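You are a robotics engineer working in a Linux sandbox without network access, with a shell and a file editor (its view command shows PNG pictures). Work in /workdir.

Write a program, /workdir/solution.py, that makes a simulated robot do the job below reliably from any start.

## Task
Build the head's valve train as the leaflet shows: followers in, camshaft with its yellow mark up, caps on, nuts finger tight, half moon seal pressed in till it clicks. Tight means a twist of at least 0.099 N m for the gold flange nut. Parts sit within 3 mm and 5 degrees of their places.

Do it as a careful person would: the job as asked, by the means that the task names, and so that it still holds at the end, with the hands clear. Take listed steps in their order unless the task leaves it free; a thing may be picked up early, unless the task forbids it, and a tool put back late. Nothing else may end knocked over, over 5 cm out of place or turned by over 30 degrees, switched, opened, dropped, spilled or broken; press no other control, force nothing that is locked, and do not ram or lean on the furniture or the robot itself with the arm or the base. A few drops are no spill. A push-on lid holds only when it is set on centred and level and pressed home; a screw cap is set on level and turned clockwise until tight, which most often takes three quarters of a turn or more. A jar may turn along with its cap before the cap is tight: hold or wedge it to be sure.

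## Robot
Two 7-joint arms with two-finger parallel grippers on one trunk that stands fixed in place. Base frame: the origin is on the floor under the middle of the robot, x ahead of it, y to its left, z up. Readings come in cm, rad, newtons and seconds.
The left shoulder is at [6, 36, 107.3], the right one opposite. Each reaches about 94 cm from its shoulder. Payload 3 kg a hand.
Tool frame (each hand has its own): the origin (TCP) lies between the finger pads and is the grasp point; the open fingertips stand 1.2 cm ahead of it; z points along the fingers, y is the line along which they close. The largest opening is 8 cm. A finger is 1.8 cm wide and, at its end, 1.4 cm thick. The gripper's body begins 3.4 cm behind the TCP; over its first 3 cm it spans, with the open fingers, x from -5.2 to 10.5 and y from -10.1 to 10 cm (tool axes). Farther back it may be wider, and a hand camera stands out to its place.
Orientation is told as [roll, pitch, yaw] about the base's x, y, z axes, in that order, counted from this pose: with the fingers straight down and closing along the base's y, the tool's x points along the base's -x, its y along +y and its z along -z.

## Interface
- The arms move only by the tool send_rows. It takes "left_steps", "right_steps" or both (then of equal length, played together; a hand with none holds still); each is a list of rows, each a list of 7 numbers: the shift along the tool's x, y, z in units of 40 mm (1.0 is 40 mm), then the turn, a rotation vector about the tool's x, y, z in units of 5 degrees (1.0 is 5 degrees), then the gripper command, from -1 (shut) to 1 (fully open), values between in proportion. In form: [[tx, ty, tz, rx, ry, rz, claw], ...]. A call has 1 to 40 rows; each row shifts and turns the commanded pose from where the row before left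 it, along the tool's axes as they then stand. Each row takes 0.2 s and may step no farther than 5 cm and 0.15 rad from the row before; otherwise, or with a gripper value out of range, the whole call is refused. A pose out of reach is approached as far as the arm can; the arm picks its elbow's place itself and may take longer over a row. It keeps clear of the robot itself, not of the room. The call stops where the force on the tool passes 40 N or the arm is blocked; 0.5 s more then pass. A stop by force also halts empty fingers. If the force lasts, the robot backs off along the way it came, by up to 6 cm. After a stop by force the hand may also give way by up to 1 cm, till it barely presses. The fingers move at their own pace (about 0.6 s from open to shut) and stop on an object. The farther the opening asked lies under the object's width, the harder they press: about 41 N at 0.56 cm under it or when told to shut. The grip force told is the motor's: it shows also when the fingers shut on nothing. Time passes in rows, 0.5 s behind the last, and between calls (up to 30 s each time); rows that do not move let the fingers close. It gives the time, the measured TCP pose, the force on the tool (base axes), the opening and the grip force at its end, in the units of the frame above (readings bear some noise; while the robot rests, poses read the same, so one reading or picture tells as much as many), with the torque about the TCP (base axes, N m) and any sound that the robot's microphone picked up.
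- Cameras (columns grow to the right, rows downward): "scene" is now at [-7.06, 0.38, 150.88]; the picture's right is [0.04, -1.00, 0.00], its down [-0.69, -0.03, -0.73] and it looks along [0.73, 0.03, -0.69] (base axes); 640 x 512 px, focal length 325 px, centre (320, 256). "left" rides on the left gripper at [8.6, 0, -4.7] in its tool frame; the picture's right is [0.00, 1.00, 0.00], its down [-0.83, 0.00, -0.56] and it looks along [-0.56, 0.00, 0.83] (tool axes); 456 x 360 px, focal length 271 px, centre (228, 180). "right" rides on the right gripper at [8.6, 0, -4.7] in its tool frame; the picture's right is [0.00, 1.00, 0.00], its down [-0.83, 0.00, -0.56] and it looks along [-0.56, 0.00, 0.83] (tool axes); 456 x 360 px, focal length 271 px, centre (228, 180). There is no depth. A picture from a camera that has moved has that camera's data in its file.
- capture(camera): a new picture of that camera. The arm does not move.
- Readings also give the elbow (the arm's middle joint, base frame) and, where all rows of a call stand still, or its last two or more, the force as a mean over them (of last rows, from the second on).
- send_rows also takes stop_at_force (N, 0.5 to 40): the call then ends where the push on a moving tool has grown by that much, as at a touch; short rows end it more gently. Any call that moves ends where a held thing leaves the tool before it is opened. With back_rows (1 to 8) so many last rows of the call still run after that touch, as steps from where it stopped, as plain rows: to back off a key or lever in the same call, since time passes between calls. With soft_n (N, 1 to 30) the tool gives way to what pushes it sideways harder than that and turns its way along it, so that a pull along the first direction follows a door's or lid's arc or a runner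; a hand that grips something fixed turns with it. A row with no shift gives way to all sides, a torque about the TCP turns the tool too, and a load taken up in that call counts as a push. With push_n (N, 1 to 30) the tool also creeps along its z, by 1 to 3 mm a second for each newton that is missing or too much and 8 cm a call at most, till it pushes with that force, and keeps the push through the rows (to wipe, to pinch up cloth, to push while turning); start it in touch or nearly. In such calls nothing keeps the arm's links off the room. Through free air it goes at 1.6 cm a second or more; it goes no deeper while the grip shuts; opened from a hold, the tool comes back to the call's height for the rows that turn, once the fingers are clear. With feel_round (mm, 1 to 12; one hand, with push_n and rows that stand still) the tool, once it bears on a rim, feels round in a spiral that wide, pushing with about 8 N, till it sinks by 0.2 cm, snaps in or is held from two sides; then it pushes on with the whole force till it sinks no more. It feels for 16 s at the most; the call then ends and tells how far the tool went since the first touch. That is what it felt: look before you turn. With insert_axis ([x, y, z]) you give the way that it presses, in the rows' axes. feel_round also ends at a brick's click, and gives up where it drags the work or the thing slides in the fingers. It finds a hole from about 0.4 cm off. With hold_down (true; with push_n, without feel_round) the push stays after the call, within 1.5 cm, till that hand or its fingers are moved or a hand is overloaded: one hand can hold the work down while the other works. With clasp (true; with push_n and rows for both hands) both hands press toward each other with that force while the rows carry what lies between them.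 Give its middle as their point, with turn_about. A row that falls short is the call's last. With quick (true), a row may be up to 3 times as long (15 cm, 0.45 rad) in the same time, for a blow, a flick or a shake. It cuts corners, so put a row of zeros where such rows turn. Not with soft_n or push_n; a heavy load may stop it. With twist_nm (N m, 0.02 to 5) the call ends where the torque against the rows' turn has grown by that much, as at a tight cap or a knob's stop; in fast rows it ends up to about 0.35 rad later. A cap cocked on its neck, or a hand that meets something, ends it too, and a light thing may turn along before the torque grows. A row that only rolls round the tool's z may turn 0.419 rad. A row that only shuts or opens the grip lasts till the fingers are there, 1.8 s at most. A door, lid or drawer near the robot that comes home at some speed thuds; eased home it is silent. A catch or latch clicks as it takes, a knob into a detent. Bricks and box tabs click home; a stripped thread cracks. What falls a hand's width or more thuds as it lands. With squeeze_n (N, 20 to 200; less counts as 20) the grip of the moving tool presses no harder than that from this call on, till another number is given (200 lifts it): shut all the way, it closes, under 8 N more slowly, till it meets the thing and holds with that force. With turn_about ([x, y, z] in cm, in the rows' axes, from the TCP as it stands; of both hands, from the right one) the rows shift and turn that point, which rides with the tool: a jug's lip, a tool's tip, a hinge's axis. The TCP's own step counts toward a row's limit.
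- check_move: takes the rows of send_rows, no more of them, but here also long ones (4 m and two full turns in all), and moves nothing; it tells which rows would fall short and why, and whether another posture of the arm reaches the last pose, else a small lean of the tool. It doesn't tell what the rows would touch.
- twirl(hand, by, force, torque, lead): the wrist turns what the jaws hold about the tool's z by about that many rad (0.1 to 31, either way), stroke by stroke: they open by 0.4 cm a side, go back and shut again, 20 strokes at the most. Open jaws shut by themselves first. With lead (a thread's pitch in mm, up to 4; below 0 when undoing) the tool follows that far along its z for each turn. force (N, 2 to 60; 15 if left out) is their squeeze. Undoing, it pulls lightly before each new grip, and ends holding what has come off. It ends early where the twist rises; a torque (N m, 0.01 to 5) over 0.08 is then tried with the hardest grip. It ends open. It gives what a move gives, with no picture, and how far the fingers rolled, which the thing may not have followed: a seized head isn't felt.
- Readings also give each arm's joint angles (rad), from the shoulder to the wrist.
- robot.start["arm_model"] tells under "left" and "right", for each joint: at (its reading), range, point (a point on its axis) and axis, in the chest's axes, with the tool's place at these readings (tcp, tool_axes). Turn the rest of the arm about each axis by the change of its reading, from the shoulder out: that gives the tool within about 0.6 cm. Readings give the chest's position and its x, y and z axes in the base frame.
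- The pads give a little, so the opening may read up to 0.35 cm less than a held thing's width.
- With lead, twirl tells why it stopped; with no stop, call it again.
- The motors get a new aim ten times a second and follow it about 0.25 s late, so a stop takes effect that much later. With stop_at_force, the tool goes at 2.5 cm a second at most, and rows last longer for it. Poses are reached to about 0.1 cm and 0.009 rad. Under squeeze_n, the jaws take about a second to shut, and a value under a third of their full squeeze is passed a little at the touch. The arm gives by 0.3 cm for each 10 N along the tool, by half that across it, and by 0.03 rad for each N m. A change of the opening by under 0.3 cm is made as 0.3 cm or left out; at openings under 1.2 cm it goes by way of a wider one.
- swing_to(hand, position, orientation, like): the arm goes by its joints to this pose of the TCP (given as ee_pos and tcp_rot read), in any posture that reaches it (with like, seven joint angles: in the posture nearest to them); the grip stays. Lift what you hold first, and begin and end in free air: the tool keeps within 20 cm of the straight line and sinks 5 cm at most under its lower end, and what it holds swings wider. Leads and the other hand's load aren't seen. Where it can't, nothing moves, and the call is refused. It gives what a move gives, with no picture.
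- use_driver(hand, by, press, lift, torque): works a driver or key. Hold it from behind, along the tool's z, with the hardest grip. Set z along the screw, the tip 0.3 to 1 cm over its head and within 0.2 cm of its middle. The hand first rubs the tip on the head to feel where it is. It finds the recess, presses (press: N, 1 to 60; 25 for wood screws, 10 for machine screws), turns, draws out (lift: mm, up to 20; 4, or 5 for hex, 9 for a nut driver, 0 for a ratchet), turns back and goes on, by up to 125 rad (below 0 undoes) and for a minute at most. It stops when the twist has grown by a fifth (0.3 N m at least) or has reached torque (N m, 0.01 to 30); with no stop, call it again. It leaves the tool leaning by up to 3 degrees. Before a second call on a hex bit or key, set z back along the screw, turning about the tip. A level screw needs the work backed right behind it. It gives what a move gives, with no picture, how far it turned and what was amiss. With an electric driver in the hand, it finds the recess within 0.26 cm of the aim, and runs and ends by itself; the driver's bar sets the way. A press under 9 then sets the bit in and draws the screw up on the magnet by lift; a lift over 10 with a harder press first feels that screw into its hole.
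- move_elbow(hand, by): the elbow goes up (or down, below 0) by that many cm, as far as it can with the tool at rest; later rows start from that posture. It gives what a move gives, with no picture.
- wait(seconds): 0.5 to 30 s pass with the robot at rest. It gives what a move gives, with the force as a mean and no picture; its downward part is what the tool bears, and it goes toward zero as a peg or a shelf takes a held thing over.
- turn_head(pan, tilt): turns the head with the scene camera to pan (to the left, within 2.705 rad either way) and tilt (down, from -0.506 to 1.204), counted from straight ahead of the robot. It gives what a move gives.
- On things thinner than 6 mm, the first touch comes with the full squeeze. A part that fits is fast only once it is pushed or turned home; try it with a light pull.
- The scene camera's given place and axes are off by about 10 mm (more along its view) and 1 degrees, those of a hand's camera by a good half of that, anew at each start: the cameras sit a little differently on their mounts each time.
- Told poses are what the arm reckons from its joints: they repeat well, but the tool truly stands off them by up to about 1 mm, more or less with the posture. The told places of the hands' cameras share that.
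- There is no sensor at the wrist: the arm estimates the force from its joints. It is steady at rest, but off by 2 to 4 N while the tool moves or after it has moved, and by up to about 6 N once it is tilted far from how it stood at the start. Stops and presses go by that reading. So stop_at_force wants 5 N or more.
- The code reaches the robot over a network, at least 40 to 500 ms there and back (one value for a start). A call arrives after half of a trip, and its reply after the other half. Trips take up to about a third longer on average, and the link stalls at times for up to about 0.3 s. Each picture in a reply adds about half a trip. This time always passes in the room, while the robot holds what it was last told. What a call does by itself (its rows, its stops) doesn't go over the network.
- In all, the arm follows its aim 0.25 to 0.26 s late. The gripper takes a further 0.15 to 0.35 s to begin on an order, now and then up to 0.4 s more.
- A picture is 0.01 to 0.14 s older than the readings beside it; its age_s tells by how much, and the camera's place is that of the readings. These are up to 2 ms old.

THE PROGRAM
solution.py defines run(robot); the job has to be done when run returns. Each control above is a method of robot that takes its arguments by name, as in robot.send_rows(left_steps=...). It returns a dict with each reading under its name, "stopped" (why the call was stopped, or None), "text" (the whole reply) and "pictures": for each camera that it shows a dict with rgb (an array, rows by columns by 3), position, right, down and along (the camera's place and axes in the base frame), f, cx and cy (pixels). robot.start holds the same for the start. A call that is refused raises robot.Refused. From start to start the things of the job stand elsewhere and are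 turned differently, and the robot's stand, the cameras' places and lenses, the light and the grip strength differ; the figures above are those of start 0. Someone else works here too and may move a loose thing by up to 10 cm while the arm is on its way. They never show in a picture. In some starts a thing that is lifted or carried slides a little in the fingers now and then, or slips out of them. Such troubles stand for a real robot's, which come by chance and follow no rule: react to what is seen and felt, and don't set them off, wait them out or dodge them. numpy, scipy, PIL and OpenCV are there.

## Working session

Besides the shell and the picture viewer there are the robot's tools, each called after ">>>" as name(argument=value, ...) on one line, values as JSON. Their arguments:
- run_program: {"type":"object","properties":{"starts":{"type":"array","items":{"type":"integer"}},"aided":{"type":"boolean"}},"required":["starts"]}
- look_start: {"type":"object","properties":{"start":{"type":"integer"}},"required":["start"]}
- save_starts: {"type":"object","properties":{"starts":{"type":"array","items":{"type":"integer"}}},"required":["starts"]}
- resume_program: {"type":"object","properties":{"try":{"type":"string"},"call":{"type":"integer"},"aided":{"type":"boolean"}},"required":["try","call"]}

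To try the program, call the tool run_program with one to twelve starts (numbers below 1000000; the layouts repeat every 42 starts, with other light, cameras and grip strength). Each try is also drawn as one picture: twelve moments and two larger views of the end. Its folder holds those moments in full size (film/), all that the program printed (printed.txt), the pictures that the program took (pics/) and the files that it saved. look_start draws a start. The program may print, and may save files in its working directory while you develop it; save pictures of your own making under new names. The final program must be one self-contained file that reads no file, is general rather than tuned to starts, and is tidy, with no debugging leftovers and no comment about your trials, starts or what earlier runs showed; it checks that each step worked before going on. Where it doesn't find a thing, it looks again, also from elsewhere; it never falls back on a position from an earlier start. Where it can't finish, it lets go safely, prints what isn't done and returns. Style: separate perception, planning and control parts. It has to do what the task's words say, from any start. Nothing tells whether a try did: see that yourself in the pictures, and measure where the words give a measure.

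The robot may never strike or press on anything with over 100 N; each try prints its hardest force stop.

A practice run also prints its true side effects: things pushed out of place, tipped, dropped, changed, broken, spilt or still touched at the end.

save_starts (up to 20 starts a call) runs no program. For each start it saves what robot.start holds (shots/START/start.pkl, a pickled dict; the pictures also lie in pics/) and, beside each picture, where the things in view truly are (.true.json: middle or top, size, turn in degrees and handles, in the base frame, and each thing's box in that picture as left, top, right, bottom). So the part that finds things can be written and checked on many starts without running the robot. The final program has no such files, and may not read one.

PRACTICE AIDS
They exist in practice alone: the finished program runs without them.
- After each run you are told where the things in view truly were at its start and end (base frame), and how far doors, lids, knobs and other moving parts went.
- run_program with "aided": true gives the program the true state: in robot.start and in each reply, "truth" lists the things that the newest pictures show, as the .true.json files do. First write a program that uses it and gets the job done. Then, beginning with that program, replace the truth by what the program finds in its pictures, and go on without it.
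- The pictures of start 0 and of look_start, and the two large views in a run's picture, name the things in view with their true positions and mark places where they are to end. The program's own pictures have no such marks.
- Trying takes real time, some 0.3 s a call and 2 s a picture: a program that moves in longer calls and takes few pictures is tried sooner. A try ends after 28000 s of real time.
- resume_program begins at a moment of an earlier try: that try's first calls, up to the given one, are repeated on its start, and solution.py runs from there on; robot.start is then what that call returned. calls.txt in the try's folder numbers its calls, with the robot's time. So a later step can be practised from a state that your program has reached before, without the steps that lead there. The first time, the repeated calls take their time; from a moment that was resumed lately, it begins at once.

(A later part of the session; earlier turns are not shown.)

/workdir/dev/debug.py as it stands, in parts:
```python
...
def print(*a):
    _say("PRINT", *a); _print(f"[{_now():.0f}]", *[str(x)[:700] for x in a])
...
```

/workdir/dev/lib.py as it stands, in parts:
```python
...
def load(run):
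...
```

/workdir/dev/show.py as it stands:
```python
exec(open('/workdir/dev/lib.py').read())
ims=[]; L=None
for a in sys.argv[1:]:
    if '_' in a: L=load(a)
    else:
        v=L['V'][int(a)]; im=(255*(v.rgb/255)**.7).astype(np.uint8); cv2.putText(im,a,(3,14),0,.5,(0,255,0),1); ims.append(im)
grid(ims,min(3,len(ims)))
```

>>> run_program(starts=[1,3,5,6,7,14,16,20,21,26], aided=true)

```text
start 1: the program ran to its end; ended at 2628 s after 947 calls; force stops 0; side effects: none; picture: runs/028_start1/film.png
truly, at the start (base frame, cm): cam follower middle [62.9, 28.1, 74.3], turned -95.0 degrees; cam follower middle [62.4, 21.9, 74.3], turned -95.0 degrees; cam follower middle [68.8, 27.6, 74.3], turned -95.0 degrees; cam follower middle [68.3, 21.4, 74.3], turned -95.0 degrees; cam follower middle [74.8, 27.1, 74.3], turned -95.0 degrees; cam follower middle [74.3, 20.9, 74.3], turned -95.0 degrees; new camshaft middle [64.8, -0.2, 76.2], turned -88.0 degrees; cam cap middle [69.8, -27.8, 73.8], turned 3.0 degrees; cam cap middle [74.4, -27.5, 73.8], turned 3.0 degrees; cam cap middle [79.0, -27.2, 73.8], turned 3.0 degrees; gold flange nut middle [60.3, -23.8, 73.3], turned -87.0 degrees; gold flange nut middle [60.6, -28.3, 73.3], turned -87.0 degrees; gold flange nut middle [60.9, -32.8, 73.3], turned -87.0 degrees; gold flange nut middle [64.9, -23.6, 73.3], turned -87.0 degrees; gold flange nut middle [65.2, -28.1, 73.3], turned -87.0 degrees; gold flange nut middle [65.5, -32.6, 73.3], turned -87.0 degrees
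truly, at the end (base frame, cm): cam follower middle [79.5, -13.3, 81.0], turned -71.0 degrees; cam follower middle [79.5, 5.9, 81.0], turned -91.0 degrees; cam follower middle [79.5, -3.7, 81.0], turned -112.0 degrees; new camshaft middle [79.5, -2.3, 84.0], turned -90.0 degrees; cam cap middle [79.5, -1.0, 85.1], turned -90.0 degrees; cam cap middle [79.5, -10.6, 85.1], turned -91.0 degrees; cam cap middle [79.5, 8.5, 85.1], turned -90.0 degrees; gold flange nut middle [60.9, -32.9, 73.3], turned -82.0 degrees; gold flange nut middle [62.8, -1.9, 73.3], turned 0.0 degrees; half moon seal middle [85.5, -26.8, 73.7], turned -87.0 degrees; black boot middle [62.3, -49.5, 74.6], turned -90.0 degrees; black boot middle [62.3, -45.7, 74.6], turned -90.0 degrees; black boot middle [62.3, -41.9, 74.6], turned -90.0 degrees; red boot middle [62.3, -38.1, 74.6], turned -90.0 degrees
[426] the follower is not where it was
[922] the nut is not where it was
[1137] the nut is not where it was
[1197] the nut is not where it was
[1260] the nut is not where it was
[1360] the nut is not where it was
[1967] a move was refused: row 18 steps farther than a row can; nothing moved
[1980] the nut is not where it was
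[2150] the nut does not go in
[2159] the nut is not where it was
[2262] the nut is not where it was
[2508] the nut does not go in
[2623] the nut does not go in
[2623] stopped: gave up on a nut
[2628] not done: 3 x nut
[2628] not done: 1 x seal

start 3: the program ran to its end; ended at 621 s after 268 calls; force stops 0; side effects: cam follower on the floor; picture: runs/028_start3/film.png
truly, at the start (base frame, cm): cam follower middle [65.7, 26.0, 74.3], turned -92.0 degrees; cam follower middle [65.4, 19.8, 74.3], turned -92.0 degrees; cam follower middle [71.7, 25.8, 74.3], turned -92.0 degrees; cam follower middle [71.4, 19.6, 74.3], turned -92.0 degrees; cam follower middle [77.7, 25.5, 74.3], turned -92.0 degrees; cam follower middle [77.4, 19.3, 74.3], turned -92.0 degrees; new camshaft middle [63.5, -0.8, 76.2], turned -99.0 degrees; cam cap middle [70.9, -25.5, 73.8], turned 0.0 degrees; cam cap middle [75.5, -25.4, 73.8], turned 0.0 degrees; cam cap middle [80.1, -25.4, 73.8], turned 0.0 degrees; gold flange nut middle [61.7, -21.0, 73.3], turned -90.0 degrees; gold flange nut middle [61.7, -25.5, 73.3], turned -90.0 degrees; gold flange nut middle [61.7, -30.0, 73.3], turned -90.0 degrees; gold flange nut middle [66.3, -21.0, 73.3], turned -90.0 degrees; gold flange nut middle [66.3, -25.5, 73.3], turned -90.0 degrees; gold flange nut middle [66.3, -30.0, 73.3], turned -90.0 degrees
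truly, at the end (base frame, cm): cam follower middle [79.5, -13.3, 81.0], turned -49.0 degrees; cam follower middle [79.5, -7.9, 81.0], turned 171.0 degrees; cam follower middle [79.5, -3.7, 81.0], turned -62.0 degrees; cam follower middle [79.5, 5.9, 81.0], turned -121.0 degrees; cam follower middle [79.5, 1.7, 81.0], turned -107.0 degrees; new camshaft middle [63.5, -0.8, 76.2], turned -99.0 degrees; cam cap middle [70.9, -25.5, 73.8], turned 0.0 degrees; cam cap middle [75.5, -25.4, 73.8], turned 0.0 degrees; cam cap middle [80.1, -25.4, 73.8], turned 0.0 degrees; gold flange nut middle [61.7, -21.0, 73.3], turned -90.0 degrees; gold flange nut middle [61.7, -25.5, 73.3], turned -90.0 degrees; gold flange nut middle [61.7, -30.0, 73.3], turned -90.0 degrees; gold flange nut middle [66.3, -21.0, 73.3], turned -90.0 degrees; gold flange nut middle [66.3, -25.5, 73.3], turned -90.0 degrees; gold flange nut middle [66.3, -30.0, 73.3], turned -90.0 degrees; half moon seal middle [86.6, -25.4, 73.7], turned -90.0 degrees
[143] the part left the fingers
[616] stopped: no follower is to be seen
[621] not done: 1 x follower
[621] not done: 1 x camshaft
[621] not done: 3 x cap
[621] not done: 6 x nut
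[621] not done: 1 x seal

start 5: the program ran to its end; ended at 2050 s after 707 calls; force stops 0; side effects: none; picture: runs/028_start5/film.png
truly, at the start (base frame, cm): cam follower middle [63.3, 25.8, 74.3], turned -81.0 degrees; cam follower middle [64.3, 19.6, 74.3], turned -81.0 degrees; cam follower middle [69.3, 26.7, 74.3], turned -81.0 degrees; cam follower middle [70.2, 20.5, 74.3], turned -81.0 degrees; cam follower middle [75.2, 27.6, 74.3], turned -81.0 degrees; cam follower middle [76.1, 21.5, 74.3], turned -81.0 degrees; new camshaft middle [63.3, -1.3, 76.2], turned -94.0 degrees; cam cap middle [71.9, -27.2, 73.8], turned -4.0 degrees; cam cap middle [76.5, -27.5, 73.8], turned -4.0 degrees; cam cap middle [81.1, -27.8, 73.8], turned -4.0 degrees; gold flange nut middle [63.1, -22.1, 73.3], turned -94.0 degrees; gold flange nut middle [62.8, -26.6, 73.3], turned -94.0 degrees; gold flange nut middle [62.5, -31.1, 73.3], turned -94.0 degrees; gold flange nut middle [67.7, -22.4, 73.3], turned -94.0 degrees; gold flange nut middle [67.4, -26.9, 73.3], turned -94.0 degrees; gold flange nut middle [67.1, -31.4, 73.3], turned -94.0 degrees
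truly, at the end (base frame, cm): cam follower middle [79.5, -3.7, 81.0], turned -28.0 degrees; cam follower middle [79.5, -13.3, 81.0], turned -15.0 degrees; cam follower middle [79.5, 5.9, 81.0], turned -80.0 degrees; cam follower middle [79.5, -7.9, 81.0], turned 164.0 degrees; cam follower middle [79.5, 11.3, 81.0], turned 131.0 degrees; cam follower middle [79.5, 1.7, 81.0], turned -121.0 degrees; new camshaft middle [79.5, -2.4, 84.0], turned -90.0 degrees; cam cap middle [79.5, -1.0, 85.1], turned -89.0 degrees; cam cap middle [79.5, 8.6, 85.1], turned -89.0 degrees; cam cap middle [79.5, -10.6, 85.1], turned -90.0 degrees; half moon seal middle [79.5, 14.2, 83.2], turned -91.0 degrees; black boot middle [62.3, -49.5, 74.6], turned -90.0 degrees; black boot middle [62.3, -45.7, 74.6], turned -90.0 degrees; black boot middle [62.3, -41.9, 74.6], turned -90.0 degrees; red boot middle [62.3, -38.1, 74.6], turned -90.0 degrees
[2045] the seal does not click
[2045] stopped: no way to bring a seal to its place
[2050] not done: 1 x seal

start 6: the program ran to its end; ended at 820 s after 339 calls; force stops 0; side effects: none; picture: runs/028_start6/film.png
truly, at the start (base frame, cm): cam follower middle [71.2, 15.2, 74.3], turned -85.0 degrees; cam follower middle [71.7, 9.1, 74.3], turned -85.0 degrees; cam follower middle [77.1, 15.8, 74.3], turned -85.0 degrees; cam follower middle [77.7, 9.6, 74.3], turned -85.0 degrees; cam follower middle [83.1, 16.3, 74.3], turned -85.0 degrees; cam follower middle [83.7, 10.2, 74.3], turned -85.0 degrees; new camshaft middle [61.7, -11.6, 76.2], turned -89.0 degrees; cam cap middle [72.3, -36.8, 73.8], turned 2.0 degrees; cam cap middle [76.9, -36.6, 73.8], turned 2.0 degrees; cam cap middle [81.5, -36.4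, 73.8], turned 2.0 degrees; gold flange nut middle [63.0, -32.6, 73.3], turned -88.0 degrees; gold flange nut middle [63.2, -37.1, 73.3], turned -88.0 degrees; gold flange nut middle [63.3, -41.6, 73.3], turned -88.0 degrees; gold flange nut middle [67.6, -32.5, 73.3], turned -88.0 degrees; gold flange nut middle [67.7, -37.0, 73.3], turned -88.0 degrees; gold flange nut middle [67.9, -41.5, 73.3], turned -88.0 degrees
truly, at the end (base frame, cm): cam follower middle [79.5, -23.3, 81.0], turned 29.0 degrees; cam follower middle [79.5, -13.7, 81.0], turned -22.0 degrees; cam follower middle [79.5, -8.3, 81.0], turned -77.0 degrees; cam follower middle [79.5, -4.1, 81.0], turned -21.0 degrees; cam follower middle [79.5, 1.3, 81.0], turned 158.0 degrees; new camshaft middle [79.5, -12.4, 84.0], turned -90.0 degrees; cam cap middle [79.5, -11.0, 85.1], turned -90.0 degrees; cam cap middle [79.5, -1.3, 85.1], turned -90.0 degrees; cam cap middle [81.5, -36.4, 73.8], turned 2.0 degrees; gold flange nut middle [63.0, -32.6, 73.3], turned -88.0 degrees; gold flange nut middle [63.2, -37.1, 73.3], turned -88.0 degrees; gold flange nut middle [63.3, -41.6, 73.3], turned -88.0 degrees; gold flange nut middle [67.6, -32.5, 73.3], turned -88.0 degrees; gold flange nut middle [67.7, -37.0, 73.3], turned -88.0 degrees; gold flange nut middle [67.9, -41.5, 73.3], turned -88.0 degrees; half moon seal middle [88.0, -36.2, 73.7], turned -88.0 degrees
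[563] the part left the fingers
[794] the right arm falls short
[798] the right arm falls short
[801] the right arm falls short
[804] the right arm falls short
[807] the right arm falls short
[810] the right arm falls short
[813] the right arm falls short
[816] the right arm falls short
[816] stopped: gave up on a cap
[820] not done: 1 x cap
[820] not done: 6 x nut
[820] not done: 1 x seal

start 7: the program ran to its end; ended at 2005 s after 699 calls; force stops 0; side effects: none; picture: runs/028_start7/film.png
truly, at the start (base frame, cm): cam follower middle [64.3, 35.8, 74.3], turned -86.0 degrees; cam follower middle [64.7, 29.6, 74.3], turned -86.0 degrees; cam follower middle [70.3, 36.2, 74.3], turned -86.0 degrees; cam follower middle [70.7, 30.0, 74.3], turned -86.0 degrees; cam follower middle [76.3, 36.6, 74.3], turned -86.0 degrees; cam follower middle [76.7, 30.4, 74.3], turned -86.0 degrees; new camshaft middle [64.1, 7.4, 76.2], turned -87.0 degrees; cam cap middle [68.9, -17.1, 73.8], turned -1.0 degrees; cam cap middle [73.5, -17.2, 73.8], turned -1.0 degrees; cam cap middle [78.1, -17.2, 73.8], turned -1.0 degrees; gold flange nut middle [59.8, -12.5, 73.3], turned -91.0 degrees; gold flange nut middle [59.7, -17.0, 73.3], turned -91.0 degrees; gold flange nut middle [59.7, -21.5, 73.3], turned -91.0 degrees; gold flange nut middle [64.4, -12.6, 73.3], turned -91.0 degrees; gold flange nut middle [64.3, -17.1, 73.3], turned -91.0 degrees; gold flange nut middle [64.3, -21.6, 73.3], turned -91.0 degrees
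truly, at the end (base frame, cm): cam follower middle [79.5, 2.1, 81.0], turned -135.0 degrees; cam follower middle [79.5, -3.3, 81.0], turned 30.0 degrees; cam follower middle [79.5, 6.3, 81.0], turned -90.0 degrees; cam follower middle [79.5, 11.7, 81.0], turned -114.0 degrees; cam follower middle [79.5, 15.9, 81.0], turned -124.0 degrees; cam follower middle [79.5, 21.3, 81.0], turned -93.0 degrees; new camshaft middle [79.5, 7.6, 84.0], turned -90.0 degrees; cam cap middle [79.5, 9.0, 85.1], turned 90.0 degrees; cam cap middle [79.5, 18.6, 85.1], turned -89.0 degrees; cam cap middle [79.5, -0.5, 85.1], turned -90.0 degrees; gold flange nut middle [77.1, 18.6, 86.6], turned -35.0 degrees; gold flange nut middle [81.9, 18.6, 86.6], turned -90.0 degrees; half moon seal middle [79.5, 24.2, 83.2], turned -90.0 degrees; black boot middle [62.3, -39.5, 74.6], turned -90.0 degrees; black boot middle [62.3, -35.7, 74.6], turned -90.0 degrees; black boot middle [62.3, -31.9, 74.6], turned -90.0 degrees
[1440] the nut is not where it was
[2000] the seal does not click
[2000] stopped: no way to bring a seal to its place
[2005] not done: 1 x seal

start 14: the program ran to its end; ended at 2109 s after 711 calls; force stops 1, the hardest at 40 N; side effects: none; picture: runs/028_start14/film.png
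truly, at the start (base frame, cm): cam follower middle [72.2, 17.0, 74.3], turned -103.0 degrees; cam follower middle [70.8, 11.0, 74.3], turned -103.0 degrees; cam follower middle [78.0, 15.7, 74.3], turned -103.0 degrees; cam follower middle [76.6, 9.6, 74.3], turned -103.0 degrees; cam follower middle [83.9, 14.3, 74.3], turned -103.0 degrees; cam follower middle [82.5, 8.3, 74.3], turned -103.0 degrees; new camshaft middle [61.7, -12.8, 76.2], turned -91.0 degrees; cam cap middle [71.5, -36.8, 73.8], turned 0.0 degrees; cam cap middle [76.1, -36.8, 73.8], turned 0.0 degrees; cam cap middle [80.7, -36.9, 73.8], turned 0.0 degrees; gold flange nut middle [62.3, -32.2, 73.3], turned -90.0 degrees; gold flange nut middle [62.3, -36.7, 73.3], turned -90.0 degrees; gold flange nut middle [62.2, -41.2, 73.3], turned -90.0 degrees; gold flange nut middle [66.9, -32.3, 73.3], turned -90.0 degrees; gold flange nut middle [66.9, -36.8, 73.3], turned -90.0 degrees; gold flange nut middle [66.8, -41.3, 73.3], turned -90.0 degrees
truly, at the end (base frame, cm): cam follower middle [79.5, -23.3, 81.0], turned 0.0 degrees; cam follower middle [79.5, -13.7, 81.0], turned -45.0 degrees; cam follower middle [79.5, -8.3, 81.0], turned -90.0 degrees; cam follower middle [79.5, 1.3, 81.0], turned -96.0 degrees; new camshaft middle [79.5, -12.4, 84.0], turned -90.0 degrees; cam cap middle [79.5, -11.0, 85.1], turned -90.0 degrees; cam cap middle [79.5, -1.4, 85.1], turned -91.0 degrees; cam cap middle [79.5, -20.6, 85.1], turned -90.0 degrees; gold flange nut middle [77.1, -20.6, 86.6], turned -36.0 degrees; gold flange nut middle [81.9, -1.4, 86.6], turned 16.0 degrees; gold flange nut middle [81.9, -11.0, 86.6], turned -106.0 degrees; gold flange nut middle [77.1, -1.4, 86.6], turned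 -95.0 degrees; gold flange nut middle [81.9, -20.6, 86.6], turned -43.0 degrees; half moon seal middle [79.5, 4.2, 83.3], turned 90.0 degrees; red boot middle [62.3, -48.1, 74.6], turned -90.0 degrees; black boot middle [62.3, -51.9, 74.6], turned -90.0 degrees
[830] the right arm falls short
[1052] something is in the way at the nut
[2102] the seal does not click
[2102] stopped: no way to bring a seal to its place
[2109] not done: 1 x seal

start 16: the program ran to its end; ended at 548 s after 241 calls; force stops 1, the hardest at 40 N; side effects: none; picture: runs/028_start16/film.png
truly, at the start (base frame, cm): cam follower middle [57.7, -10.5, 74.3], turned -78.0 degrees; cam follower middle [59.0, -16.6, 74.3], turned -78.0 degrees; cam follower middle [63.6, -9.3, 74.3], turned -78.0 degrees; cam follower middle [64.9, -15.3, 74.3], turned -78.0 degrees; cam follower middle [69.5, -8.0, 74.3], turned -78.0 degrees; cam follower middle [70.7, -14.1, 74.3], turned -78.0 degrees; new camshaft middle [49.5, -37.4, 76.2], turned -95.0 degrees; cam cap middle [56.5, -61.8, 73.8], turned -1.0 degrees; cam cap middle [61.1, -61.8, 73.8], turned -1.0 degrees; cam cap middle [65.7, -61.9, 73.8], turned -1.0 degrees; gold flange nut middle [47.4, -57.1, 73.3], turned -91.0 degrees; gold flange nut middle [47.3, -61.6, 73.3], turned -91.0 degrees; gold flange nut middle [47.2, -66.1, 73.3], turned -91.0 degrees; gold flange nut middle [52.0, -57.2, 73.3], turned -91.0 degrees; gold flange nut middle [51.9, -61.7, 73.3], turned -91.0 degrees; gold flange nut middle [51.8, -66.2, 73.3], turned -91.0 degrees
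truly, at the end (base frame, cm): cam follower middle [64.5, -23.7, 81.0], turned -75.0 degrees; cam follower middle [64.5, -42.9, 81.0], turned -75.0 degrees; new camshaft middle [49.5, -37.5, 76.2], turned -95.0 degrees; cam cap middle [56.5, -61.8, 73.8], turned -1.0 degrees; cam cap middle [61.1, -61.8, 73.8], turned -1.0 degrees; cam cap middle [65.7, -61.9, 73.8], turned -1.0 degrees; camshaft rest middle [49.7, -35.3, 73.8], turned -95.0 degrees; follower block middle [64.2, -12.3, 72.7], turned -78.0 degrees; cam cap board middle [60.2, -61.8, 72.8], turned -91.0 degrees; valve train leaflet middle [89.4, -36.0, 94.3], turned -90.0 degrees; red boot middle [47.3, -73.1, 74.6], turned -90.0 degrees
[514] the right arm was stopped on its way: stopped in row 17 (right hand): the force on the tool passed its limit at 40 N (the readings are from after the stop); the commanded pose is now the measured one
[520] the right arm falls short
[524] the right arm falls short
[528] the right arm falls short
[532] the right arm falls short
[537] the right arm falls short
[541] the right arm falls short
[545] the right arm falls short
[545] stopped: gave up on a camshaft
[548] Traceback (most recent call last):
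  File "solution.py", line 1707, in run
    _run(robot)
    ~~~~^^^^^^^
  File "solution.py", line 1588, in run
    job.withdraw()
    ~~~~~~~~~~~~^^
  File "solution.py", line 1579, in withdraw
    self.bench.park(arm)
    ~~~~~~~~~~~~~~~^^^^^
  File "solution.py", line 1192, in park
    arm.follow(route(arm, self.relief(), arm.parking, NO_LOAD))
    ~~~~~~~~~~^^^^^^^^^^^^^^^^^^^^^^^^^^^^^^^^^^^^^^^^^^^^^^^^^
  File "solution.py", line 1093, in follow
    raise Trouble(f"the {self.side} arm falls short")
<run_path>.Trouble: the right arm falls short

start 20: the program ran to its end; ended at 806 s after 327 calls; force stops 0; side effects: none; picture: runs/028_start20/film.png
truly, at the start (base frame, cm): cam follower middle [72.1, 6.0, 74.3], turned -92.0 degrees; cam follower middle [71.9, -0.2, 74.3], turned -92.0 degrees; cam follower middle [78.1, 5.7, 74.3], turned -92.0 degrees; cam follower middle [77.9, -0.5, 74.3], turned -92.0 degrees; cam follower middle [84.1, 5.5, 74.3], turned -92.0 degrees; cam follower middle [83.9, -0.7, 74.3], turned -92.0 degrees; new camshaft middle [64.7, -20.8, 76.2], turned -95.0 degrees; cam cap middle [73.2, -45.2, 73.8], turned -3.0 degrees; cam cap middle [77.8, -45.4, 73.8], turned -3.0 degrees; cam cap middle [82.4, -45.6, 73.8], turned -3.0 degrees; gold flange nut middle [64.2, -40.3, 73.3], turned -93.0 degrees; gold flange nut middle [64.0, -44.8, 73.3], turned -93.0 degrees; gold flange nut middle [63.8, -49.2, 73.3], turned -93.0 degrees; gold flange nut middle [68.8, -40.5, 73.3], turned -93.0 degrees; gold flange nut middle [68.6, -45.0, 73.3], turned -93.0 degrees; gold flange nut middle [68.4, -49.5, 73.3], turned -93.0 degrees
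truly, at the end (base frame, cm): cam follower middle [79.5, -33.3, 81.0], turned -78.0 degrees; cam follower middle [79.5, -27.9, 81.0], turned -76.0 degrees; cam follower middle [79.5, -23.7, 81.0], turned -26.0 degrees; cam follower middle [79.5, -18.3, 81.0], turned -137.0 degrees; cam follower middle [79.5, -14.1, 81.0], turned -15.0 degrees; cam follower middle [79.5, -8.7, 81.0], turned 16.0 degrees; new camshaft middle [79.5, -22.4, 84.0], turned -90.0 degrees; cam cap middle [73.2, -45.2, 73.8], turned -3.0 degrees; cam cap middle [77.8, -45.4, 73.8], turned -3.0 degrees; cam cap middle [82.4, -45.6, 73.8], turned -3.0 degrees; gold flange nut middle [64.2, -40.3, 73.3], turned -93.0 degrees; gold flange nut middle [64.0, -44.8, 73.3], turned -93.0 degrees; gold flange nut middle [63.8, -49.2, 73.3], turned -93.0 degrees; gold flange nut middle [68.8, -40.5, 73.3], turned -93.0 degrees; gold flange nut middle [68.6, -45.0, 73.3], turned -93.0 degrees; gold flange nut middle [68.4, -49.5, 73.3], turned -93.0 degrees
[215] the part left the fingers
[303] the part left the fingers
[433] the part left the fingers
[532] the part left the fingers
[567] the part left the fingers
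[780] the right arm falls short
[783] the right arm falls short
[786] the right arm falls short
[789] the right arm falls short
[792] the right arm falls short
[795] the right arm falls short
[798] the right arm falls short
[801] the right arm falls short
[801] stopped: gave up on a cap
[806] not done: 3 x cap
[806] not done: 6 x nut
[806] not done: 1 x seal

start 21: the program ran to its end; ended at 2099 s after 713 calls; force stops 0; side effects: none; picture: runs/028_start21/film.png
truly, at the start (base frame, cm): cam follower middle [62.8, 26.4, 74.3], turned -89.0 degrees; cam follower middle [63.0, 20.2, 74.3], turned -89.0 degrees; cam follower middle [68.8, 26.5, 74.3], turned -89.0 degrees; cam follower middle [69.0, 20.4, 74.3], turned -89.0 degrees; cam follower middle [74.8, 26.7, 74.3], turned -89.0 degrees; cam follower middle [75.0, 20.5, 74.3], turned -89.0 degrees; new camshaft middle [63.6, -1.4, 76.2], turned -82.0 degrees; cam cap middle [74.1, -26.3, 73.8], turned 2.0 degrees; cam cap middle [78.7, -26.1, 73.8], turned 2.0 degrees; cam cap middle [83.3, -26.0, 73.8], turned 2.0 degrees; gold flange nut middle [64.8, -22.1, 73.3], turned -88.0 degrees; gold flange nut middle [64.9, -26.6, 73.3], turned -88.0 degrees; gold flange nut middle [65.1, -31.1, 73.3], turned -88.0 degrees; gold flange nut middle [69.4, -22.0, 73.3], turned -88.0 degrees; gold flange nut middle [69.5, -26.5, 73.3], turned -88.0 degrees; gold flange nut middle [69.7, -30.9, 73.3], turned -88.0 degrees
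truly, at the end (base frame, cm): cam follower middle [79.5, -7.9, 81.0], turned -123.0 degrees; cam follower middle [79.5, -13.3, 81.0], turned -55.0 degrees; cam follower middle [79.5, 5.9, 81.0], turned -89.0 degrees; cam follower middle [79.5, -3.7, 81.0], turned -106.0 degrees; cam follower middle [79.5, 11.3, 81.0], turned 135.0 degrees; cam follower middle [79.5, 1.7, 81.0], turned -116.0 degrees; new camshaft middle [79.5, -2.5, 84.0], turned -90.0 degrees; cam cap middle [79.5, -1.0, 85.1], turned -91.0 degrees; cam cap middle [79.5, 8.6, 85.1], turned -89.0 degrees; cam cap middle [79.5, -10.6, 85.1], turned -90.0 degrees; gold flange nut middle [77.1, -1.0, 86.6], turned -94.0 degrees; gold flange nut middle [77.1, 8.6, 86.6], turned 25.0 degrees; gold flange nut middle [81.9, 8.6, 86.6], turned 30.0 degrees; gold flange nut middle [81.9, -1.0, 86.6], turned -163.0 degrees; gold flange nut middle [77.1, -10.6, 86.6], turned -94.0 degrees; half moon seal middle [89.8, -25.7, 73.7], turned -88.0 degrees
[2044] the right arm falls short
[2052] the right arm falls short
[2059] the right arm falls short
[2066] the right arm falls short
[2073] the right arm falls short
[2080] the right arm falls short
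[2087] the right arm falls short
[2094] the right arm falls short
[2094] stopped: gave up on a seal
[2099] not done: 1 x seal

start 26: the program ran to its end; ended at 443 s after 200 calls; force stops 0; side effects: none; picture: runs/028_start26/film.png
truly, at the start (base frame, cm): cam follower middle [66.3, 26.3, 74.3], turned -91.0 degrees; cam follower middle [66.2, 20.1, 74.3], turned -91.0 degrees; cam follower middle [72.3, 26.2, 74.3], turned -91.0 degrees; cam follower middle [72.2, 20.0, 74.3], turned -91.0 degrees; cam follower middle [78.3, 26.0, 74.3], turned -91.0 degrees; cam follower middle [78.2, 19.8, 74.3], turned -91.0 degrees; new camshaft middle [65.5, 0.0, 76.2], turned -89.0 degrees; cam cap middle [72.8, -24.0, 73.8], turned 0.0 degrees; cam cap middle [77.4, -24.0, 73.8], turned 0.0 degrees; cam cap middle [82.0, -24.0, 73.8], turned 0.0 degrees; gold flange nut middle [63.6, -19.5, 73.3], turned -90.0 degrees; gold flange nut middle [63.6, -24.0, 73.3], turned -90.0 degrees; gold flange nut middle [63.6, -28.5, 73.3], turned -90.0 degrees; gold flange nut middle [68.2, -19.5, 73.3], turned -90.0 degrees; gold flange nut middle [68.2, -24.0, 73.3], turned -90.0 degrees; gold flange nut middle [68.2, -28.5, 73.3], turned -90.0 degrees
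truly, at the end (base frame, cm): cam follower middle [66.3, 26.4, 74.3], turned -96.0 degrees; cam follower middle [79.5, -13.3, 81.0], turned -15.0 degrees; cam follower middle [72.3, 26.2, 74.3], turned -83.0 degrees; cam follower middle [72.2, 20.0, 74.3], turned -91.0 degrees; cam follower middle [78.3, 26.0, 74.3], turned -91.0 degrees; cam follower middle [78.2, 19.8, 74.3], turned -91.0 degrees; new camshaft middle [65.5, 0.0, 76.2], turned -89.0 degrees; cam cap middle [72.8, -24.0, 73.8], turned 0.0 degrees; cam cap middle [77.4, -24.0, 73.8], turned 0.0 degrees; cam cap middle [82.0, -24.0, 73.8], turned 0.0 degrees; gold flange nut middle [63.6, -19.5, 73.3], turned -90.0 degrees; gold flange nut middle [63.6, -24.0, 73.3], turned -90.0 degrees; gold flange nut middle [63.6, -28.5, 73.3], turned -90.0 degrees; gold flange nut middle [68.2, -19.5, 73.3], turned -90.0 degrees; gold flange nut middle [68.2, -24.0, 73.3], turned -90.0 degrees; gold flange nut middle [68.2, -28.5, 73.3], turned -90.0 degrees
[438] stopped: gave up on a follower
[443] not done: 5 x follower
[443] not done: 1 x camshaft
[443] not done: 3 x cap
[443] not done: 6 x nut
[443] not done: 1 x seal
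```

```bash
cd /workdir; for s in 6 14 16 20 21; do echo == $s; grep -n "POSTURE" runs/028_start$s/log.txt | cut -c1-170 | head -4;  n=$(grep -n "PRINT the right arm" runs/028_start$s/log.txt | head -1 | cut -d: -f1); sed -n "$((n-7)),${n}p" runs/028_start$s/log.txt | cut -c1-230 | grep -v likeness; done
```

```text
== 6
161:[  290.6]      POSTURE right odd [-1.686, -1.155, 2.395, 1.447, -0.091, 0.707, -1.457] (-21.04 26.14 -5.40 | 150.0 41.9 0.3)
191:[  338.6]      POSTURE right fine [-1.367, -0.77, 0.942, 2.512, 0.646, 1.227, -1.36] (-35.30 -37.13 21.77 | 30.2 -0.1 0.2)
214:[  384.9]      POSTURE right odd [-1.518, -1.342, 2.149, 1.445, 0.354, 0.726, -1.698] (-21.11 26.06 -5.43 | 150.0 42.0 0.0)
244:[  433.5]      POSTURE right fine [-1.295, -0.719, 0.888, 2.517, 0.585, 1.197, -1.311] (-35.40 -37.00 21.97 | 30.3 -0.1 0.3)
[  786.5]  SNAP 9 call 314
[  786.5]  > fit cap (0.00 -9.60 0.00 | 0.0 0.0 0.0)
[  786.5]    < plan [cap(2.10 -25.32 -11.10 | 92.7 0.0 0.0), Leg[right take(2.10 -25.32 -8.37 | 92.7 -19.0 0.0) leave(0.00 -9.60 3.83 | 0.0 -19.0 0.0) last=True w=1.6 cost=0.96]] cpu 0.0
[  786.5]    > measure cap(2.10 -25.32 -11.10 | 92.7 0.0 0.0) right (2.10 -25.32 -8.37 | -87.3 19.0 -180.0)
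[  791.0]      OFF AIM (2.10 -32.66 -4.86 | -90.0 42.0 0.0) (0.24 -24.80 6.10 | -62.9 33.1 0.1) [-2.869, -1.534, 1.525, 0.705, 1.977, 2.066, 0.78] [0.8, 0.2, -1.0]
[  792.2]      OFF AIM (2.10 -32.66 -4.86 | -90.0 42.0 0.0) (0.48 -26.39 3.91 | -68.4 34.6 0.3) [-2.859, -1.557, 1.562, 0.777, 1.993, 2.03, 0.808] [2.0, -0.1, 0.1]
[  794.0]      OFF AIM (2.10 -32.66 -4.86 | -90.0 42.0 0.0) (0.66 -27.08 2.72 | -71.3 35.7 0.4) [-2.862, -1.597, 1.524, 0.801, 2.077, 2.032, 0.84] [1.5, 0.4, -0.9]
[  794.0]    PRINT the right arm falls short
== 14
242:[  454.2]      POSTURE right odd [-2.307, 0.857, 2.147, 2.501, -0.716, 1.292, -0.236] (-35.41 -37.07 21.81 | 30.0 0.1 0.3)
295:[  565.3]      POSTURE right fine [-1.466, -0.902, 1.004, 2.505, 0.75, 1.319, -1.443] (-35.57 -36.91 21.99 | 30.1 0.1 -0.1)
354:[  682.0]      POSTURE right odd [-1.745, -0.96, 2.14, 2.075, 1.281, 0.649, -1.977] (-17.97 -5.14 -4.00 | 89.4 0.2 -11.9)
891:[ 2030.0]      POSTURE right fine [-1.239, -0.674, 0.848, 2.515, 0.529, 1.171, -1.267] (-35.22 -37.06 22.10 | 30.4 0.2 0.1)
[  823.5]  SNAP 9 call 308
[  823.5]  > fit cap (0.00 -9.60 0.00 | 0.0 0.0 0.0)
[  823.5]    < plan [cap(1.28 -25.81 -11.24 | 90.1 0.0 0.0), Leg[right take(1.28 -25.81 -8.74 | 90.1 -0.0 0.0) leave(0.00 -9.60 3.60 | 0.0 -0.0 0.0) last=True w=1.6 cost=0.21]] cpu 0.0
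[  823.5]    > measure cap(1.28 -25.81 -11.24 | 90.1 0.0 0.0) right (1.28 -25.81 -8.74 | -89.9 0.0 180.0)
[  827.8]      OFF AIM (-6.06 -25.81 -4.99 | 180.0 42.0 0.0) (-5.54 -23.31 6.30 | 172.3 38.5 0.6) [-2.709, -0.562, 2.857, 2.046, 0.871, -0.119, -3.658] [1.2, 1.3, -1.0]
[  828.9]      OFF AIM (-6.06 -25.81 -4.99 | 180.0 42.0 0.0) (-5.46 -23.38 5.47 | 172.9 38.0 1.3) [-2.707, -0.583, 2.854, 2.037, 0.862, -0.119, -3.651] [0.9, 0.5, -1.4]
[  830.0]      OFF AIM (-6.06 -25.81 -4.99 | 180.0 42.0 0.0) (-5.47 -23.51 5.10 | 172.7 38.0 1.3) [-2.724, -0.588, 2.873, 2.035, 0.862, -0.127, -3.655] [2.3, 0.0, -0.4]
[  830.0]    PRINT the right arm falls short
== 16
[  497.7]    > insert hold(-4.72 0.00 0.27 | -90.0 -15.0 180.0) (0.00 0.00 0.00 | 0.0 0.0 -0.0)
[  501.9]      #197 right 18 {} (0.18 -4.76 4.21 | 91.4 -0.3 -15.4) gap 2.16 F [0.5, 0.4, -7.2] | row 17 (right hand): the force on the tool passed its limit at 40 N (the readings are from after the stop); the commanded pose is no
[  501.9]    > set_down hold(-4.72 0.00 0.27 | -90.0 -15.0 180.0) (-14.90 -0.01 -7.83 | -5.0 -1.2 -0.0)
[  506.1]      look 46 right (-15.45 -4.64 -5.33 | 85.1 -0.2 -16.2) true camshaft head [-14.95  -1.34  -6.36] tool [-3.33  0.08  1.06] yaw -96.0 tilt 9
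[  506.1]      < seen [(-4.72 0.04 0.90 | -88.7 -14.9 175.0), 0.213] cpu 0.2
[  506.1]      < seen [(-4.72 0.02 1.01 | -88.5 -14.9 174.1), 0.244] cpu 0.2
[  510.7]      #201 right 15 {'stop_at_force': 6} (-15.46 -4.79 -7.23 | 86.6 -5.4 -16.2) gap 2.16 F [0.9, -0.5, -7.0] | row 11 (right hand): TOUCH; the commanded pose now lies on the row's line, as far along as the tool got 
[  513.5]    PRINT the right arm was stopped on its way: stopped in row 17 (right hand): the force on the tool passed its limit at 40 N (the readings are from after the stop); the commanded pose is now the measured one
== 20
405:[  691.9]      POSTURE right odd [-1.874, -0.983, 2.423, 1.677, 0.08, 0.492, -1.838] (-13.47 23.84 -2.93 | 150.1 31.9 -0.3)
[  773.5]  SNAP 7 call 303
[  773.5]  > fit cap (0.00 0.00 0.00 | 0.0 0.0 0.0)
[  773.5]    < plan [cap(-1.69 -24.40 -11.30 | 87.3 0.0 0.0), Leg[right take(-1.69 -24.40 -8.80 | 87.3 -0.0 0.0) leave(0.00 0.00 3.60 | 0.0 -0.0 0.0) last=True w=1.6 cost=0.21]] cpu 0.1
[  773.5]    > measure cap(-1.69 -24.40 -11.30 | 87.3 0.0 0.0) right (-1.69 -24.40 -8.80 | -92.7 0.0 -180.0)
[  778.6]      OFF AIM (-9.02 -24.40 -5.06 | 180.0 42.0 0.0) (-9.05 -24.15 2.53 | 179.9 41.9 0.5) [-2.859, -0.731, 2.461, 2.051, -1.004, -0.576, -2.098] [2.4, 0.5, -0.5]
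[  779.5]      OFF AIM (-9.02 -24.40 -5.06 | 180.0 42.0 0.0) (-9.00 -24.02 0.73 | 179.7 41.2 1.0) [-2.861, -0.766, 2.477, 2.049, -0.948, -0.572, -2.133] [1.3, 1.2, 1.6]
[  780.4]      OFF AIM (-9.02 -24.40 -5.06 | 180.0 42.0 0.0) (-9.02 -24.02 -0.16 | -179.9 41.1 1.7) [-2.843, -0.796, 2.464, 2.046, -0.916, -0.585, -2.147] [2.6, -0.7, 0.4]
[  780.4]    PRINT the right arm falls short
== 21
305:[  577.8]      POSTURE right odd [-2.093, -0.766, 2.63, 1.932, 0.663, 0.319, -1.614] (-15.59 -3.73 -4.07 | 98.0 -0.2 -16.5)
380:[  723.5]      POSTURE right fine [-1.36, -0.78, 0.937, 2.515, 0.642, 1.229, -1.36] (-35.48 -47.00 21.93 | 30.1 0.1 -0.2)
388:[  748.1]      POSTURE right odd [-2.789, -1.346, 2.227, 0.942, 1.482, 1.463, 1.049] (3.73 -31.29 -3.64 | -90.0 31.9 0.2)
601:[ 1282.9]      POSTURE right fine [-1.566, -0.983, 1.056, 2.478, 0.829, 1.391, -1.518] (-35.19 -47.24 21.78 | 30.4 -0.0 0.3)
[ 2034.1]    < plan [seal(10.12 -24.80 -8.91 | 1.5 0.0 0.0), Leg[right take(10.12 -24.80 -8.35 | -178.5 18.0 -12.0) leave(-18.48 3.74 -8.86 | 60.0 18.0 -12.0) last=False w=1.3 cost=9.59]] cpu 1.7
[ 2034.1]    > measure seal(10.12 -24.80 -8.91 | 1.5 0.0 0.0) right (10.12 -24.80 -8.35 | 1.5 -18.0 -168.0)
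[ 2040.6]      look 92 right (0.35 -24.76 4.03 | 179.8 41.9 -0.1) 
[ 2042.5]      OFF AIM (10.12 -24.80 -4.85 | -178.5 18.0 -12.0) (0.35 -24.76 4.04 | 179.8 41.9 -0.1) [-2.787, -0.724, 2.876, 1.869, -0.183, -0.157, -2.728] [1.9, -0.1, -0.2]
[ 2043.5]      OFF AIM (10.12 -24.80 -4.85 | -178.5 18.0 -12.0) (0.35 -24.76 4.04 | 179.8 41.9 -0.1) [-2.787, -0.724, 2.876, 1.869, -0.183, -0.157, -2.728] [1.7, -0.2, -0.1]
[ 2044.5]      OFF AIM (10.12 -24.80 -4.85 | -178.5 18.0 -12.0) (0.35 -24.76 4.04 | 179.8 41.9 -0.1) [-2.787, -0.724, 2.876, 1.869, -0.183, -0.157, -2.728] [1.9, -0.2, -0.1]
[ 2044.5]    PRINT the right arm falls short
```

```bash
cd /workdir; n=$(grep -n "> fit camshaft" runs/028_start16/log.txt | head -1 | cut -d: -f1); sed -n "$n,$((n+30))p" runs/028_start16/log.txt | cut -c1-220 | grep -v likeness; echo; grep -n "passed its limit" -B9 runs/028_start14/log.txt | cut -c1-220 | grep -v likeness; python dev/show.py 028_start16 45 46 47
```

```text
[  475.4]  > fit camshaft (0.00 0.00 0.00 | 0.0 0.0 0.0)
[  475.4]    < plan [camshaft(-14.89 -0.03 -7.84 | -5.0 0.0 0.0), Leg[right take(-15.41 -4.75 -7.56 | 85.0 -0.0 -20.0) leave(-0.10 -4.75 0.28 | 90.0 -0.0 -20.0) last=True w=2.2 cost=1.55]] cpu 0.1
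[  475.4]    > measure camshaft(-14.89 -0.03 -7.84 | -5.0 0.0 0.0) right (-15.41 -4.75 -7.56 | -95.0 0.0 -160.0)
[  481.0]      look 43 right (-14.71 -5.43 1.10 | -90.1 42.2 0.1) true camshaft head [-15.05  -1.24  -7.96] tool [-2.98 -0.36  9.53] yaw -95.0 tilt 0
[  483.0]      look 44 right (-15.99 -20.37 1.08 | -90.2 42.2 0.1) 
[  483.0]    < plan [camshaft(-14.90 -0.01 -7.83 | -5.0 -1.2 -0.0), Leg[right take(-15.40 -4.74 -7.55 | 85.0 0.0 -16.2) leave(-0.08 -4.75 0.29 | 90.0 -0.0 -15.0) last=True w=2.2 cost=1.22]] cpu 0.1
[  483.0]    > grasp 
[  494.2]      #193 right 8 {'stop_at_force': 9} (-15.36 -4.70 -7.55 | 85.0 -0.3 -16.3) gap 3.46 F [0.8, -0.1, -0.4] |  
[  495.8]      #194 right 3 {'squeeze_n': 60} (-15.39 -4.71 -7.57 | 85.1 0.2 -16.1) gap 2.16 F [-0.5, -0.8, -0.6] |  
[  495.8]    < grasp (-4.72 0.00 0.27 | -90.0 -15.0 180.0) cpu 0.0
[  495.8]    look 45 right (-15.39 -4.71 -7.57 | 85.1 0.2 -16.1) true camshaft head [-15.05  -1.24  -7.96] tool [-3.49  0.06  0.37] yaw -95.0 tilt 0
[  495.8]    < seen [(-4.72 0.05 0.26 | -90.0 -15.0 179.8), 0.267] cpu 0.2
[  497.7]    > insert hold(-4.72 0.00 0.27 | -90.0 -15.0 180.0) (0.00 0.00 0.00 | 0.0 0.0 -0.0)
[  501.9]      #197 right 18 {} (0.18 -4.76 4.21 | 91.4 -0.3 -15.4) gap 2.16 F [0.5, 0.4, -7.2] | row 17 (right hand): the force on the tool passed its limit at 40 N (the readings are from after the stop); the commanded 
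[  501.9]    > set_down hold(-4.72 0.00 0.27 | -90.0 -15.0 180.0) (-14.90 -0.01 -7.83 | -5.0 -1.2 -0.0)
[  506.1]      look 46 right (-15.45 -4.64 -5.33 | 85.1 -0.2 -16.2) true camshaft head [-14.95  -1.34  -6.36] tool [-3.33  0.08  1.06] yaw -96.0 tilt 9
[  506.1]      < seen [(-4.72 0.04 0.90 | -88.7 -14.9 175.0), 0.213] cpu 0.2
[  506.1]      < seen [(-4.72 0.02 1.01 | -88.5 -14.9 174.1), 0.244] cpu 0.2
[  510.7]      #201 right 15 {'stop_at_force': 6} (-15.46 -4.79 -7.23 | 86.6 -5.4 -16.2) gap 2.16 F [0.9, -0.5, -7.0] | row 11 (right hand): TOUCH; the commanded pose now lies on the row's line, as far along as the tool 
[  513.5]    PRINT the right arm was stopped on its way: stopped in row 17 (right hand): the force on the tool passed its limit at 40 N (the readings are from after the stop); the commanded pose is now the measured one
[  513.5]    < plan [camshaft(-14.85 -0.03 -7.76 | -5.0 -1.1 0.1), Leg[right take(-15.37 -4.76 -7.49 | -95.0 0.1 21.1) leave(-0.10 -4.75 0.28 | -90.0 -0.0 20.0) last=True w=2.2 cost=1.83]] cpu 0.1
[  513.5]    > measure camshaft(-14.85 -0.03 -7.76 | -5.0 -1.1 0.1) right (-15.37 -4.76 -7.49 | 85.0 -0.1 158.9)
[  517.0]      look 47 right (-18.82 10.18 1.15 | 120.2 42.0 -0.2) 
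[  518.1]      OFF AIM (-15.89 -3.56 1.25 | 90.0 42.0 0.0) (-18.79 9.78 1.23 | 119.2 42.0 -0.2) [1.587, 1.007, -1.161, 2.143, -2.841, -0.578, 1.436] [0.4, 0.1, -1.0]
[  518.9]      OFF AIM (-15.89 -3.56 1.25 | 90.0 42.0 0.0) (-18.57 8.24 1.27 | 115.8 41.5 -1.0) [1.553, 1.004, -1.169, 2.152, -2.826, -0.576, 1.433] [0.0, 0.5, -1.6]
[  519.7]      OFF AIM (-15.89 -3.56 1.25 | 90.0 42.0 0.0) (-18.42 6.97 1.31 | 112.8 41.6 -1.8) [1.518, 0.995, -1.159, 2.152, -2.852, -0.572, 1.473] [1.5, 0.0, -1.0]
[  519.7]    PRINT the right arm falls short
[  519.7]    < plan [camshaft(-14.85 -0.03 -7.76 | -5.0 -1.1 0.1), Leg[right take(-15.37 -4.76 -7.49 | -95.0 0.1 21.1) leave(-0.10 -4.75 0.28 | -90.0 -0.0 20.0) last=True w=2.2 cost=1.83]] cpu 0.1

909-[ 2065.2]      < seen [(-0.03 0.01 0.76 | -90.0 0.0 168.5), 0.390] cpu 0.0
910-[ 2065.2]      < seen [(-0.02 0.01 0.77 | -90.0 0.0 168.5), 0.393] cpu 0.0
911-[ 2069.9]      #699 left 7 {'stop_at_force': 6} (0.01 15.35 1.25 | -90.3 -10.9 0.0) gap 3.3 F [-0.1, 0.9, 2.9] | row 7 (left hand): TOUCH; the commanded pose now lies on the row's line, as far along as the tool got 
912-[ 2073.3]    > press_home seal(0.00 15.20 0.15 | 180.0 0.0 0.0)
913-[ 2076.4]      #702 left 3 {'squeeze_n': 20} (0.01 15.32 5.69 | -90.3 -10.9 0.0) gap 0.0 F [-0.2, 0.0, 1.6] |  
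914-[ 2080.7]      > press (-0.00 15.90 1.20 | 180.0 0.0 180.0) [1.300, -3.000] 25
915-[ 2088.3]        #706 left 45 {'stop_at_force': 25} (0.02 15.91 1.32 | -0.1 -0.1 -0.3) gap 0.0 F [0.2, 0.3, 4.2] | row 26 (left hand): TOUCH; the commanded pose now lies on the row's line, as far along as the tool go
916-[ 2089.8]      < press [0.123, time: 2088.3 left_ee] cpu 0.0
917-[ 2089.8]      > press (-0.00 15.90 1.20 | 180.0 0.0 180.0) [1.300, -3.000] 37
918:[ 2098.8]        #710 left 44 {'stop_at_force': 37} (0.15 15.90 1.32 | 0.1 -0.2 -0.3) gap 0.0 F [0.1, 1.5, 4.0] | row 33 (left hand): the force on the tool passed its limit at 40 N (the readings are from after the st
```

View /workdir/view/a.png

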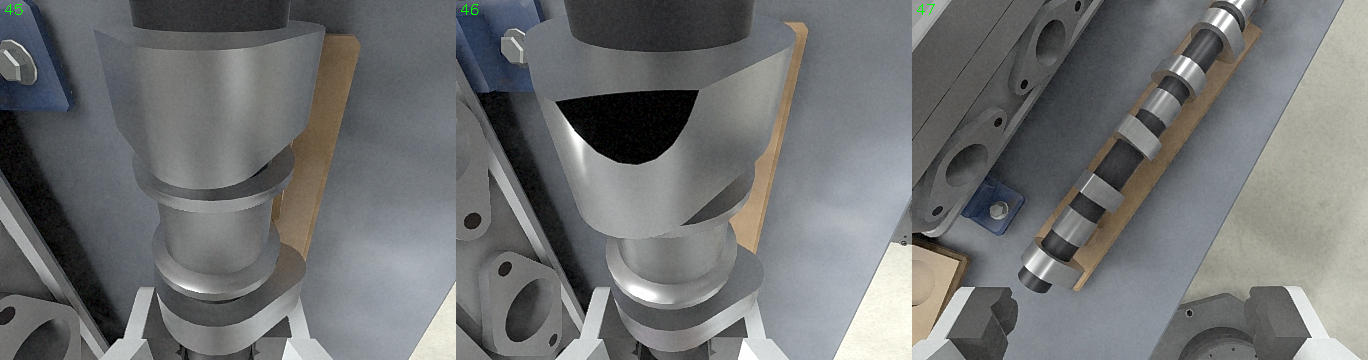

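```bash
cd /workdir; grep -h -i "heard\|click\|thud" runs/028_*/log.txt | grep -v PRINT | sed 's/.*\(#[0-9]* [a-z]*\).*\(\[.*heard.*\)/\1 \2/' | cut -c1-160 | head; for s in 5 7; do n=$(grep -n "> insert" runs/028_start$s/log.txt | tail -1 | cut -d: -f1); sed -n "$n,\$p" runs/028_start$s/log.txt | cut -c1-200 | grep -v "likeness\|seen" | head -14; done; python - <<'E'
import pickle
for s in (5,7,14):
    L=pickle.load(open(f'/workdir/runs/028_start{s}/log.pkl','rb'))
    print([t for t in L['views'][-1]['truth'] if 'seal' in t['name']])
E
```

```text
#221 right ['heard: thud']
#59 right ['heard: thud']
#119 left ['heard: thud, thud, thud']
#706 left ['heard: snap']
#219 left ['heard: thud']
#698 left ['heard: snap']
[ 2004.4]    > insert hold(0.15 -0.00 0.72 | -90.0 0.0 180.0) (0.00 15.20 0.60 | 180.0 0.0 0.0)
[ 2010.0]      look 100 left (0.00 14.96 2.63 | -90.0 0.2 0.1) true seal head [-0.03 15.07  1.06] tool [ 0.1  -0.03  1.57] yaw -90.0 tilt 1
[ 2013.7]      #695 left 7 {'stop_at_force': 6} (0.00 15.05 1.24 | -90.0 0.2 0.1) gap 3.28 F [0.1, -0.5, 2.2] |  
[ 2016.9]    > press_home seal(0.00 15.20 0.15 | 180.0 0.0 0.0)
[ 2020.0]      #698 left 3 {'squeeze_n': 20} (0.00 15.09 5.75 | -89.9 -0.3 0.1) gap 0.0 F [0.1, 1.0, 0.7] |  
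[ 2024.2]      > press (-0.00 15.90 1.20 | 180.0 0.0 180.0) [1.300, -3.000] 25
[ 2031.8]        #702 left 44 {'stop_at_force': 25} (0.08 15.95 1.29 | -0.1 0.1 0.0) gap 0.0 F [-0.2, 1.2, 4.7] | row 28 (left hand): TOUCH; the commanded pose now lies on the row's line, as far along
[ 2033.0]      < press [0.093, time: 2031.8 left_ee] cpu 0.0
[ 2033.0]      > press (-0.00 15.90 1.20 | 180.0 0.0 180.0) [1.300, -3.000] 37
[ 2041.9]        #706 left 44 {'stop_at_force': 37} (0.07 15.89 1.17 | -0.1 0.1 0.0) gap 0.0 F [1.0, 0.5, 3.7] | row 34 (left hand): TOUCH; the commanded pose now lies on the row's line, as far along 
[ 2043.2]      < press [-0.027, time: 2041.9 left_ee] cpu 0.0
[ 2045.0]    PRINT the seal does not click
[ 2045.0]  PRINT stopped: no way to bring a seal to its place
[ 2050.2]  PRINT not done: 1 x seal
[ 1960.1]    > insert hold(0.13 -0.00 0.80 | -90.0 0.0 180.0) (0.00 15.20 0.60 | 180.0 0.0 0.0)
[ 1966.5]      look 104 left (-0.09 15.11 2.61 | -89.9 -0.0 0.2) true seal head [-0.06 15.32  0.92] tool [0.21 0.02 1.69] yaw -90.0 tilt 0
[ 1970.3]      #687 left 7 {'stop_at_force': 6} (-0.03 15.07 1.24 | -89.9 -0.1 -0.3) gap 3.29 F [-1.0, 0.1, -2.3] |  
[ 1973.2]    > press_home seal(0.00 15.20 0.15 | 180.0 0.0 0.0)
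[ 1976.3]      #690 left 3 {'squeeze_n': 20} (-0.03 15.03 5.72 | -89.9 -0.0 0.2) gap 0.0 F [0.1, -1.1, -2.4] |  
[ 1980.5]      > press (-0.00 15.90 1.20 | 180.0 0.0 180.0) [1.300, -3.000] 25
[ 1987.8]        #694 left 45 {'stop_at_force': 25} (0.05 15.93 1.29 | 0.1 -0.1 -0.0) gap 0.0 F [1.9, -1.3, 2.0] | row 27 (left hand): TOUCH; the commanded pose now lies on the row's line, as far alon
[ 1989.1]      < press [0.095, time: 1987.8 left_ee] cpu 0.0
[ 1989.1]      > press (-0.00 15.90 1.20 | 180.0 0.0 180.0) [1.300, -3.000] 37
[ 1997.5]        #698 left 45 {'stop_at_force': 37} (0.01 15.98 1.20 | -0.2 -0.1 -0.1) gap 0.0 F [-1.3, 0.1, 2.9] | row 32 (left hand): TOUCH; the commanded pose now lies on the row's line, as far alo
[ 1998.8]      < press [0.005, time: 1997.5 left_ee] cpu 0.0
[ 2000.5]    PRINT the seal does not click
[ 2000.5]  PRINT stopped: no way to bring a seal to its place
[ 2005.1]  POSTURE left fine [-1.279, -0.717, 0.881, 2.525, 0.581, 1.189, -1.3] (-35.54 38.83 21.84 | -29.9 -0.2 -0.1)
[{'name': 'half moon seal', 'centre': [79.4, 14.1, 85.1], 'size': [1.3, 3.4, 1.7], 'yaw': -90.0, 'tilt': 1, 'foot_top_z': [84.2, 86.0]}]
[{'name': 'half moon seal', 'centre': [79.4, 24.3, 85.0], 'size': [1.3, 3.4, 1.7], 'yaw': -90.0, 'tilt': 0, 'foot_top_z': [84.2, 85.9]}]
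[{'name': 'half moon seal', 'centre': [79.5, 4.1, 85.1], 'size': [1.3, 3.4, 1.7], 'yaw': 90.0, 'tilt': 0, 'foot_top_z': [84.3, 86.0]}]
```

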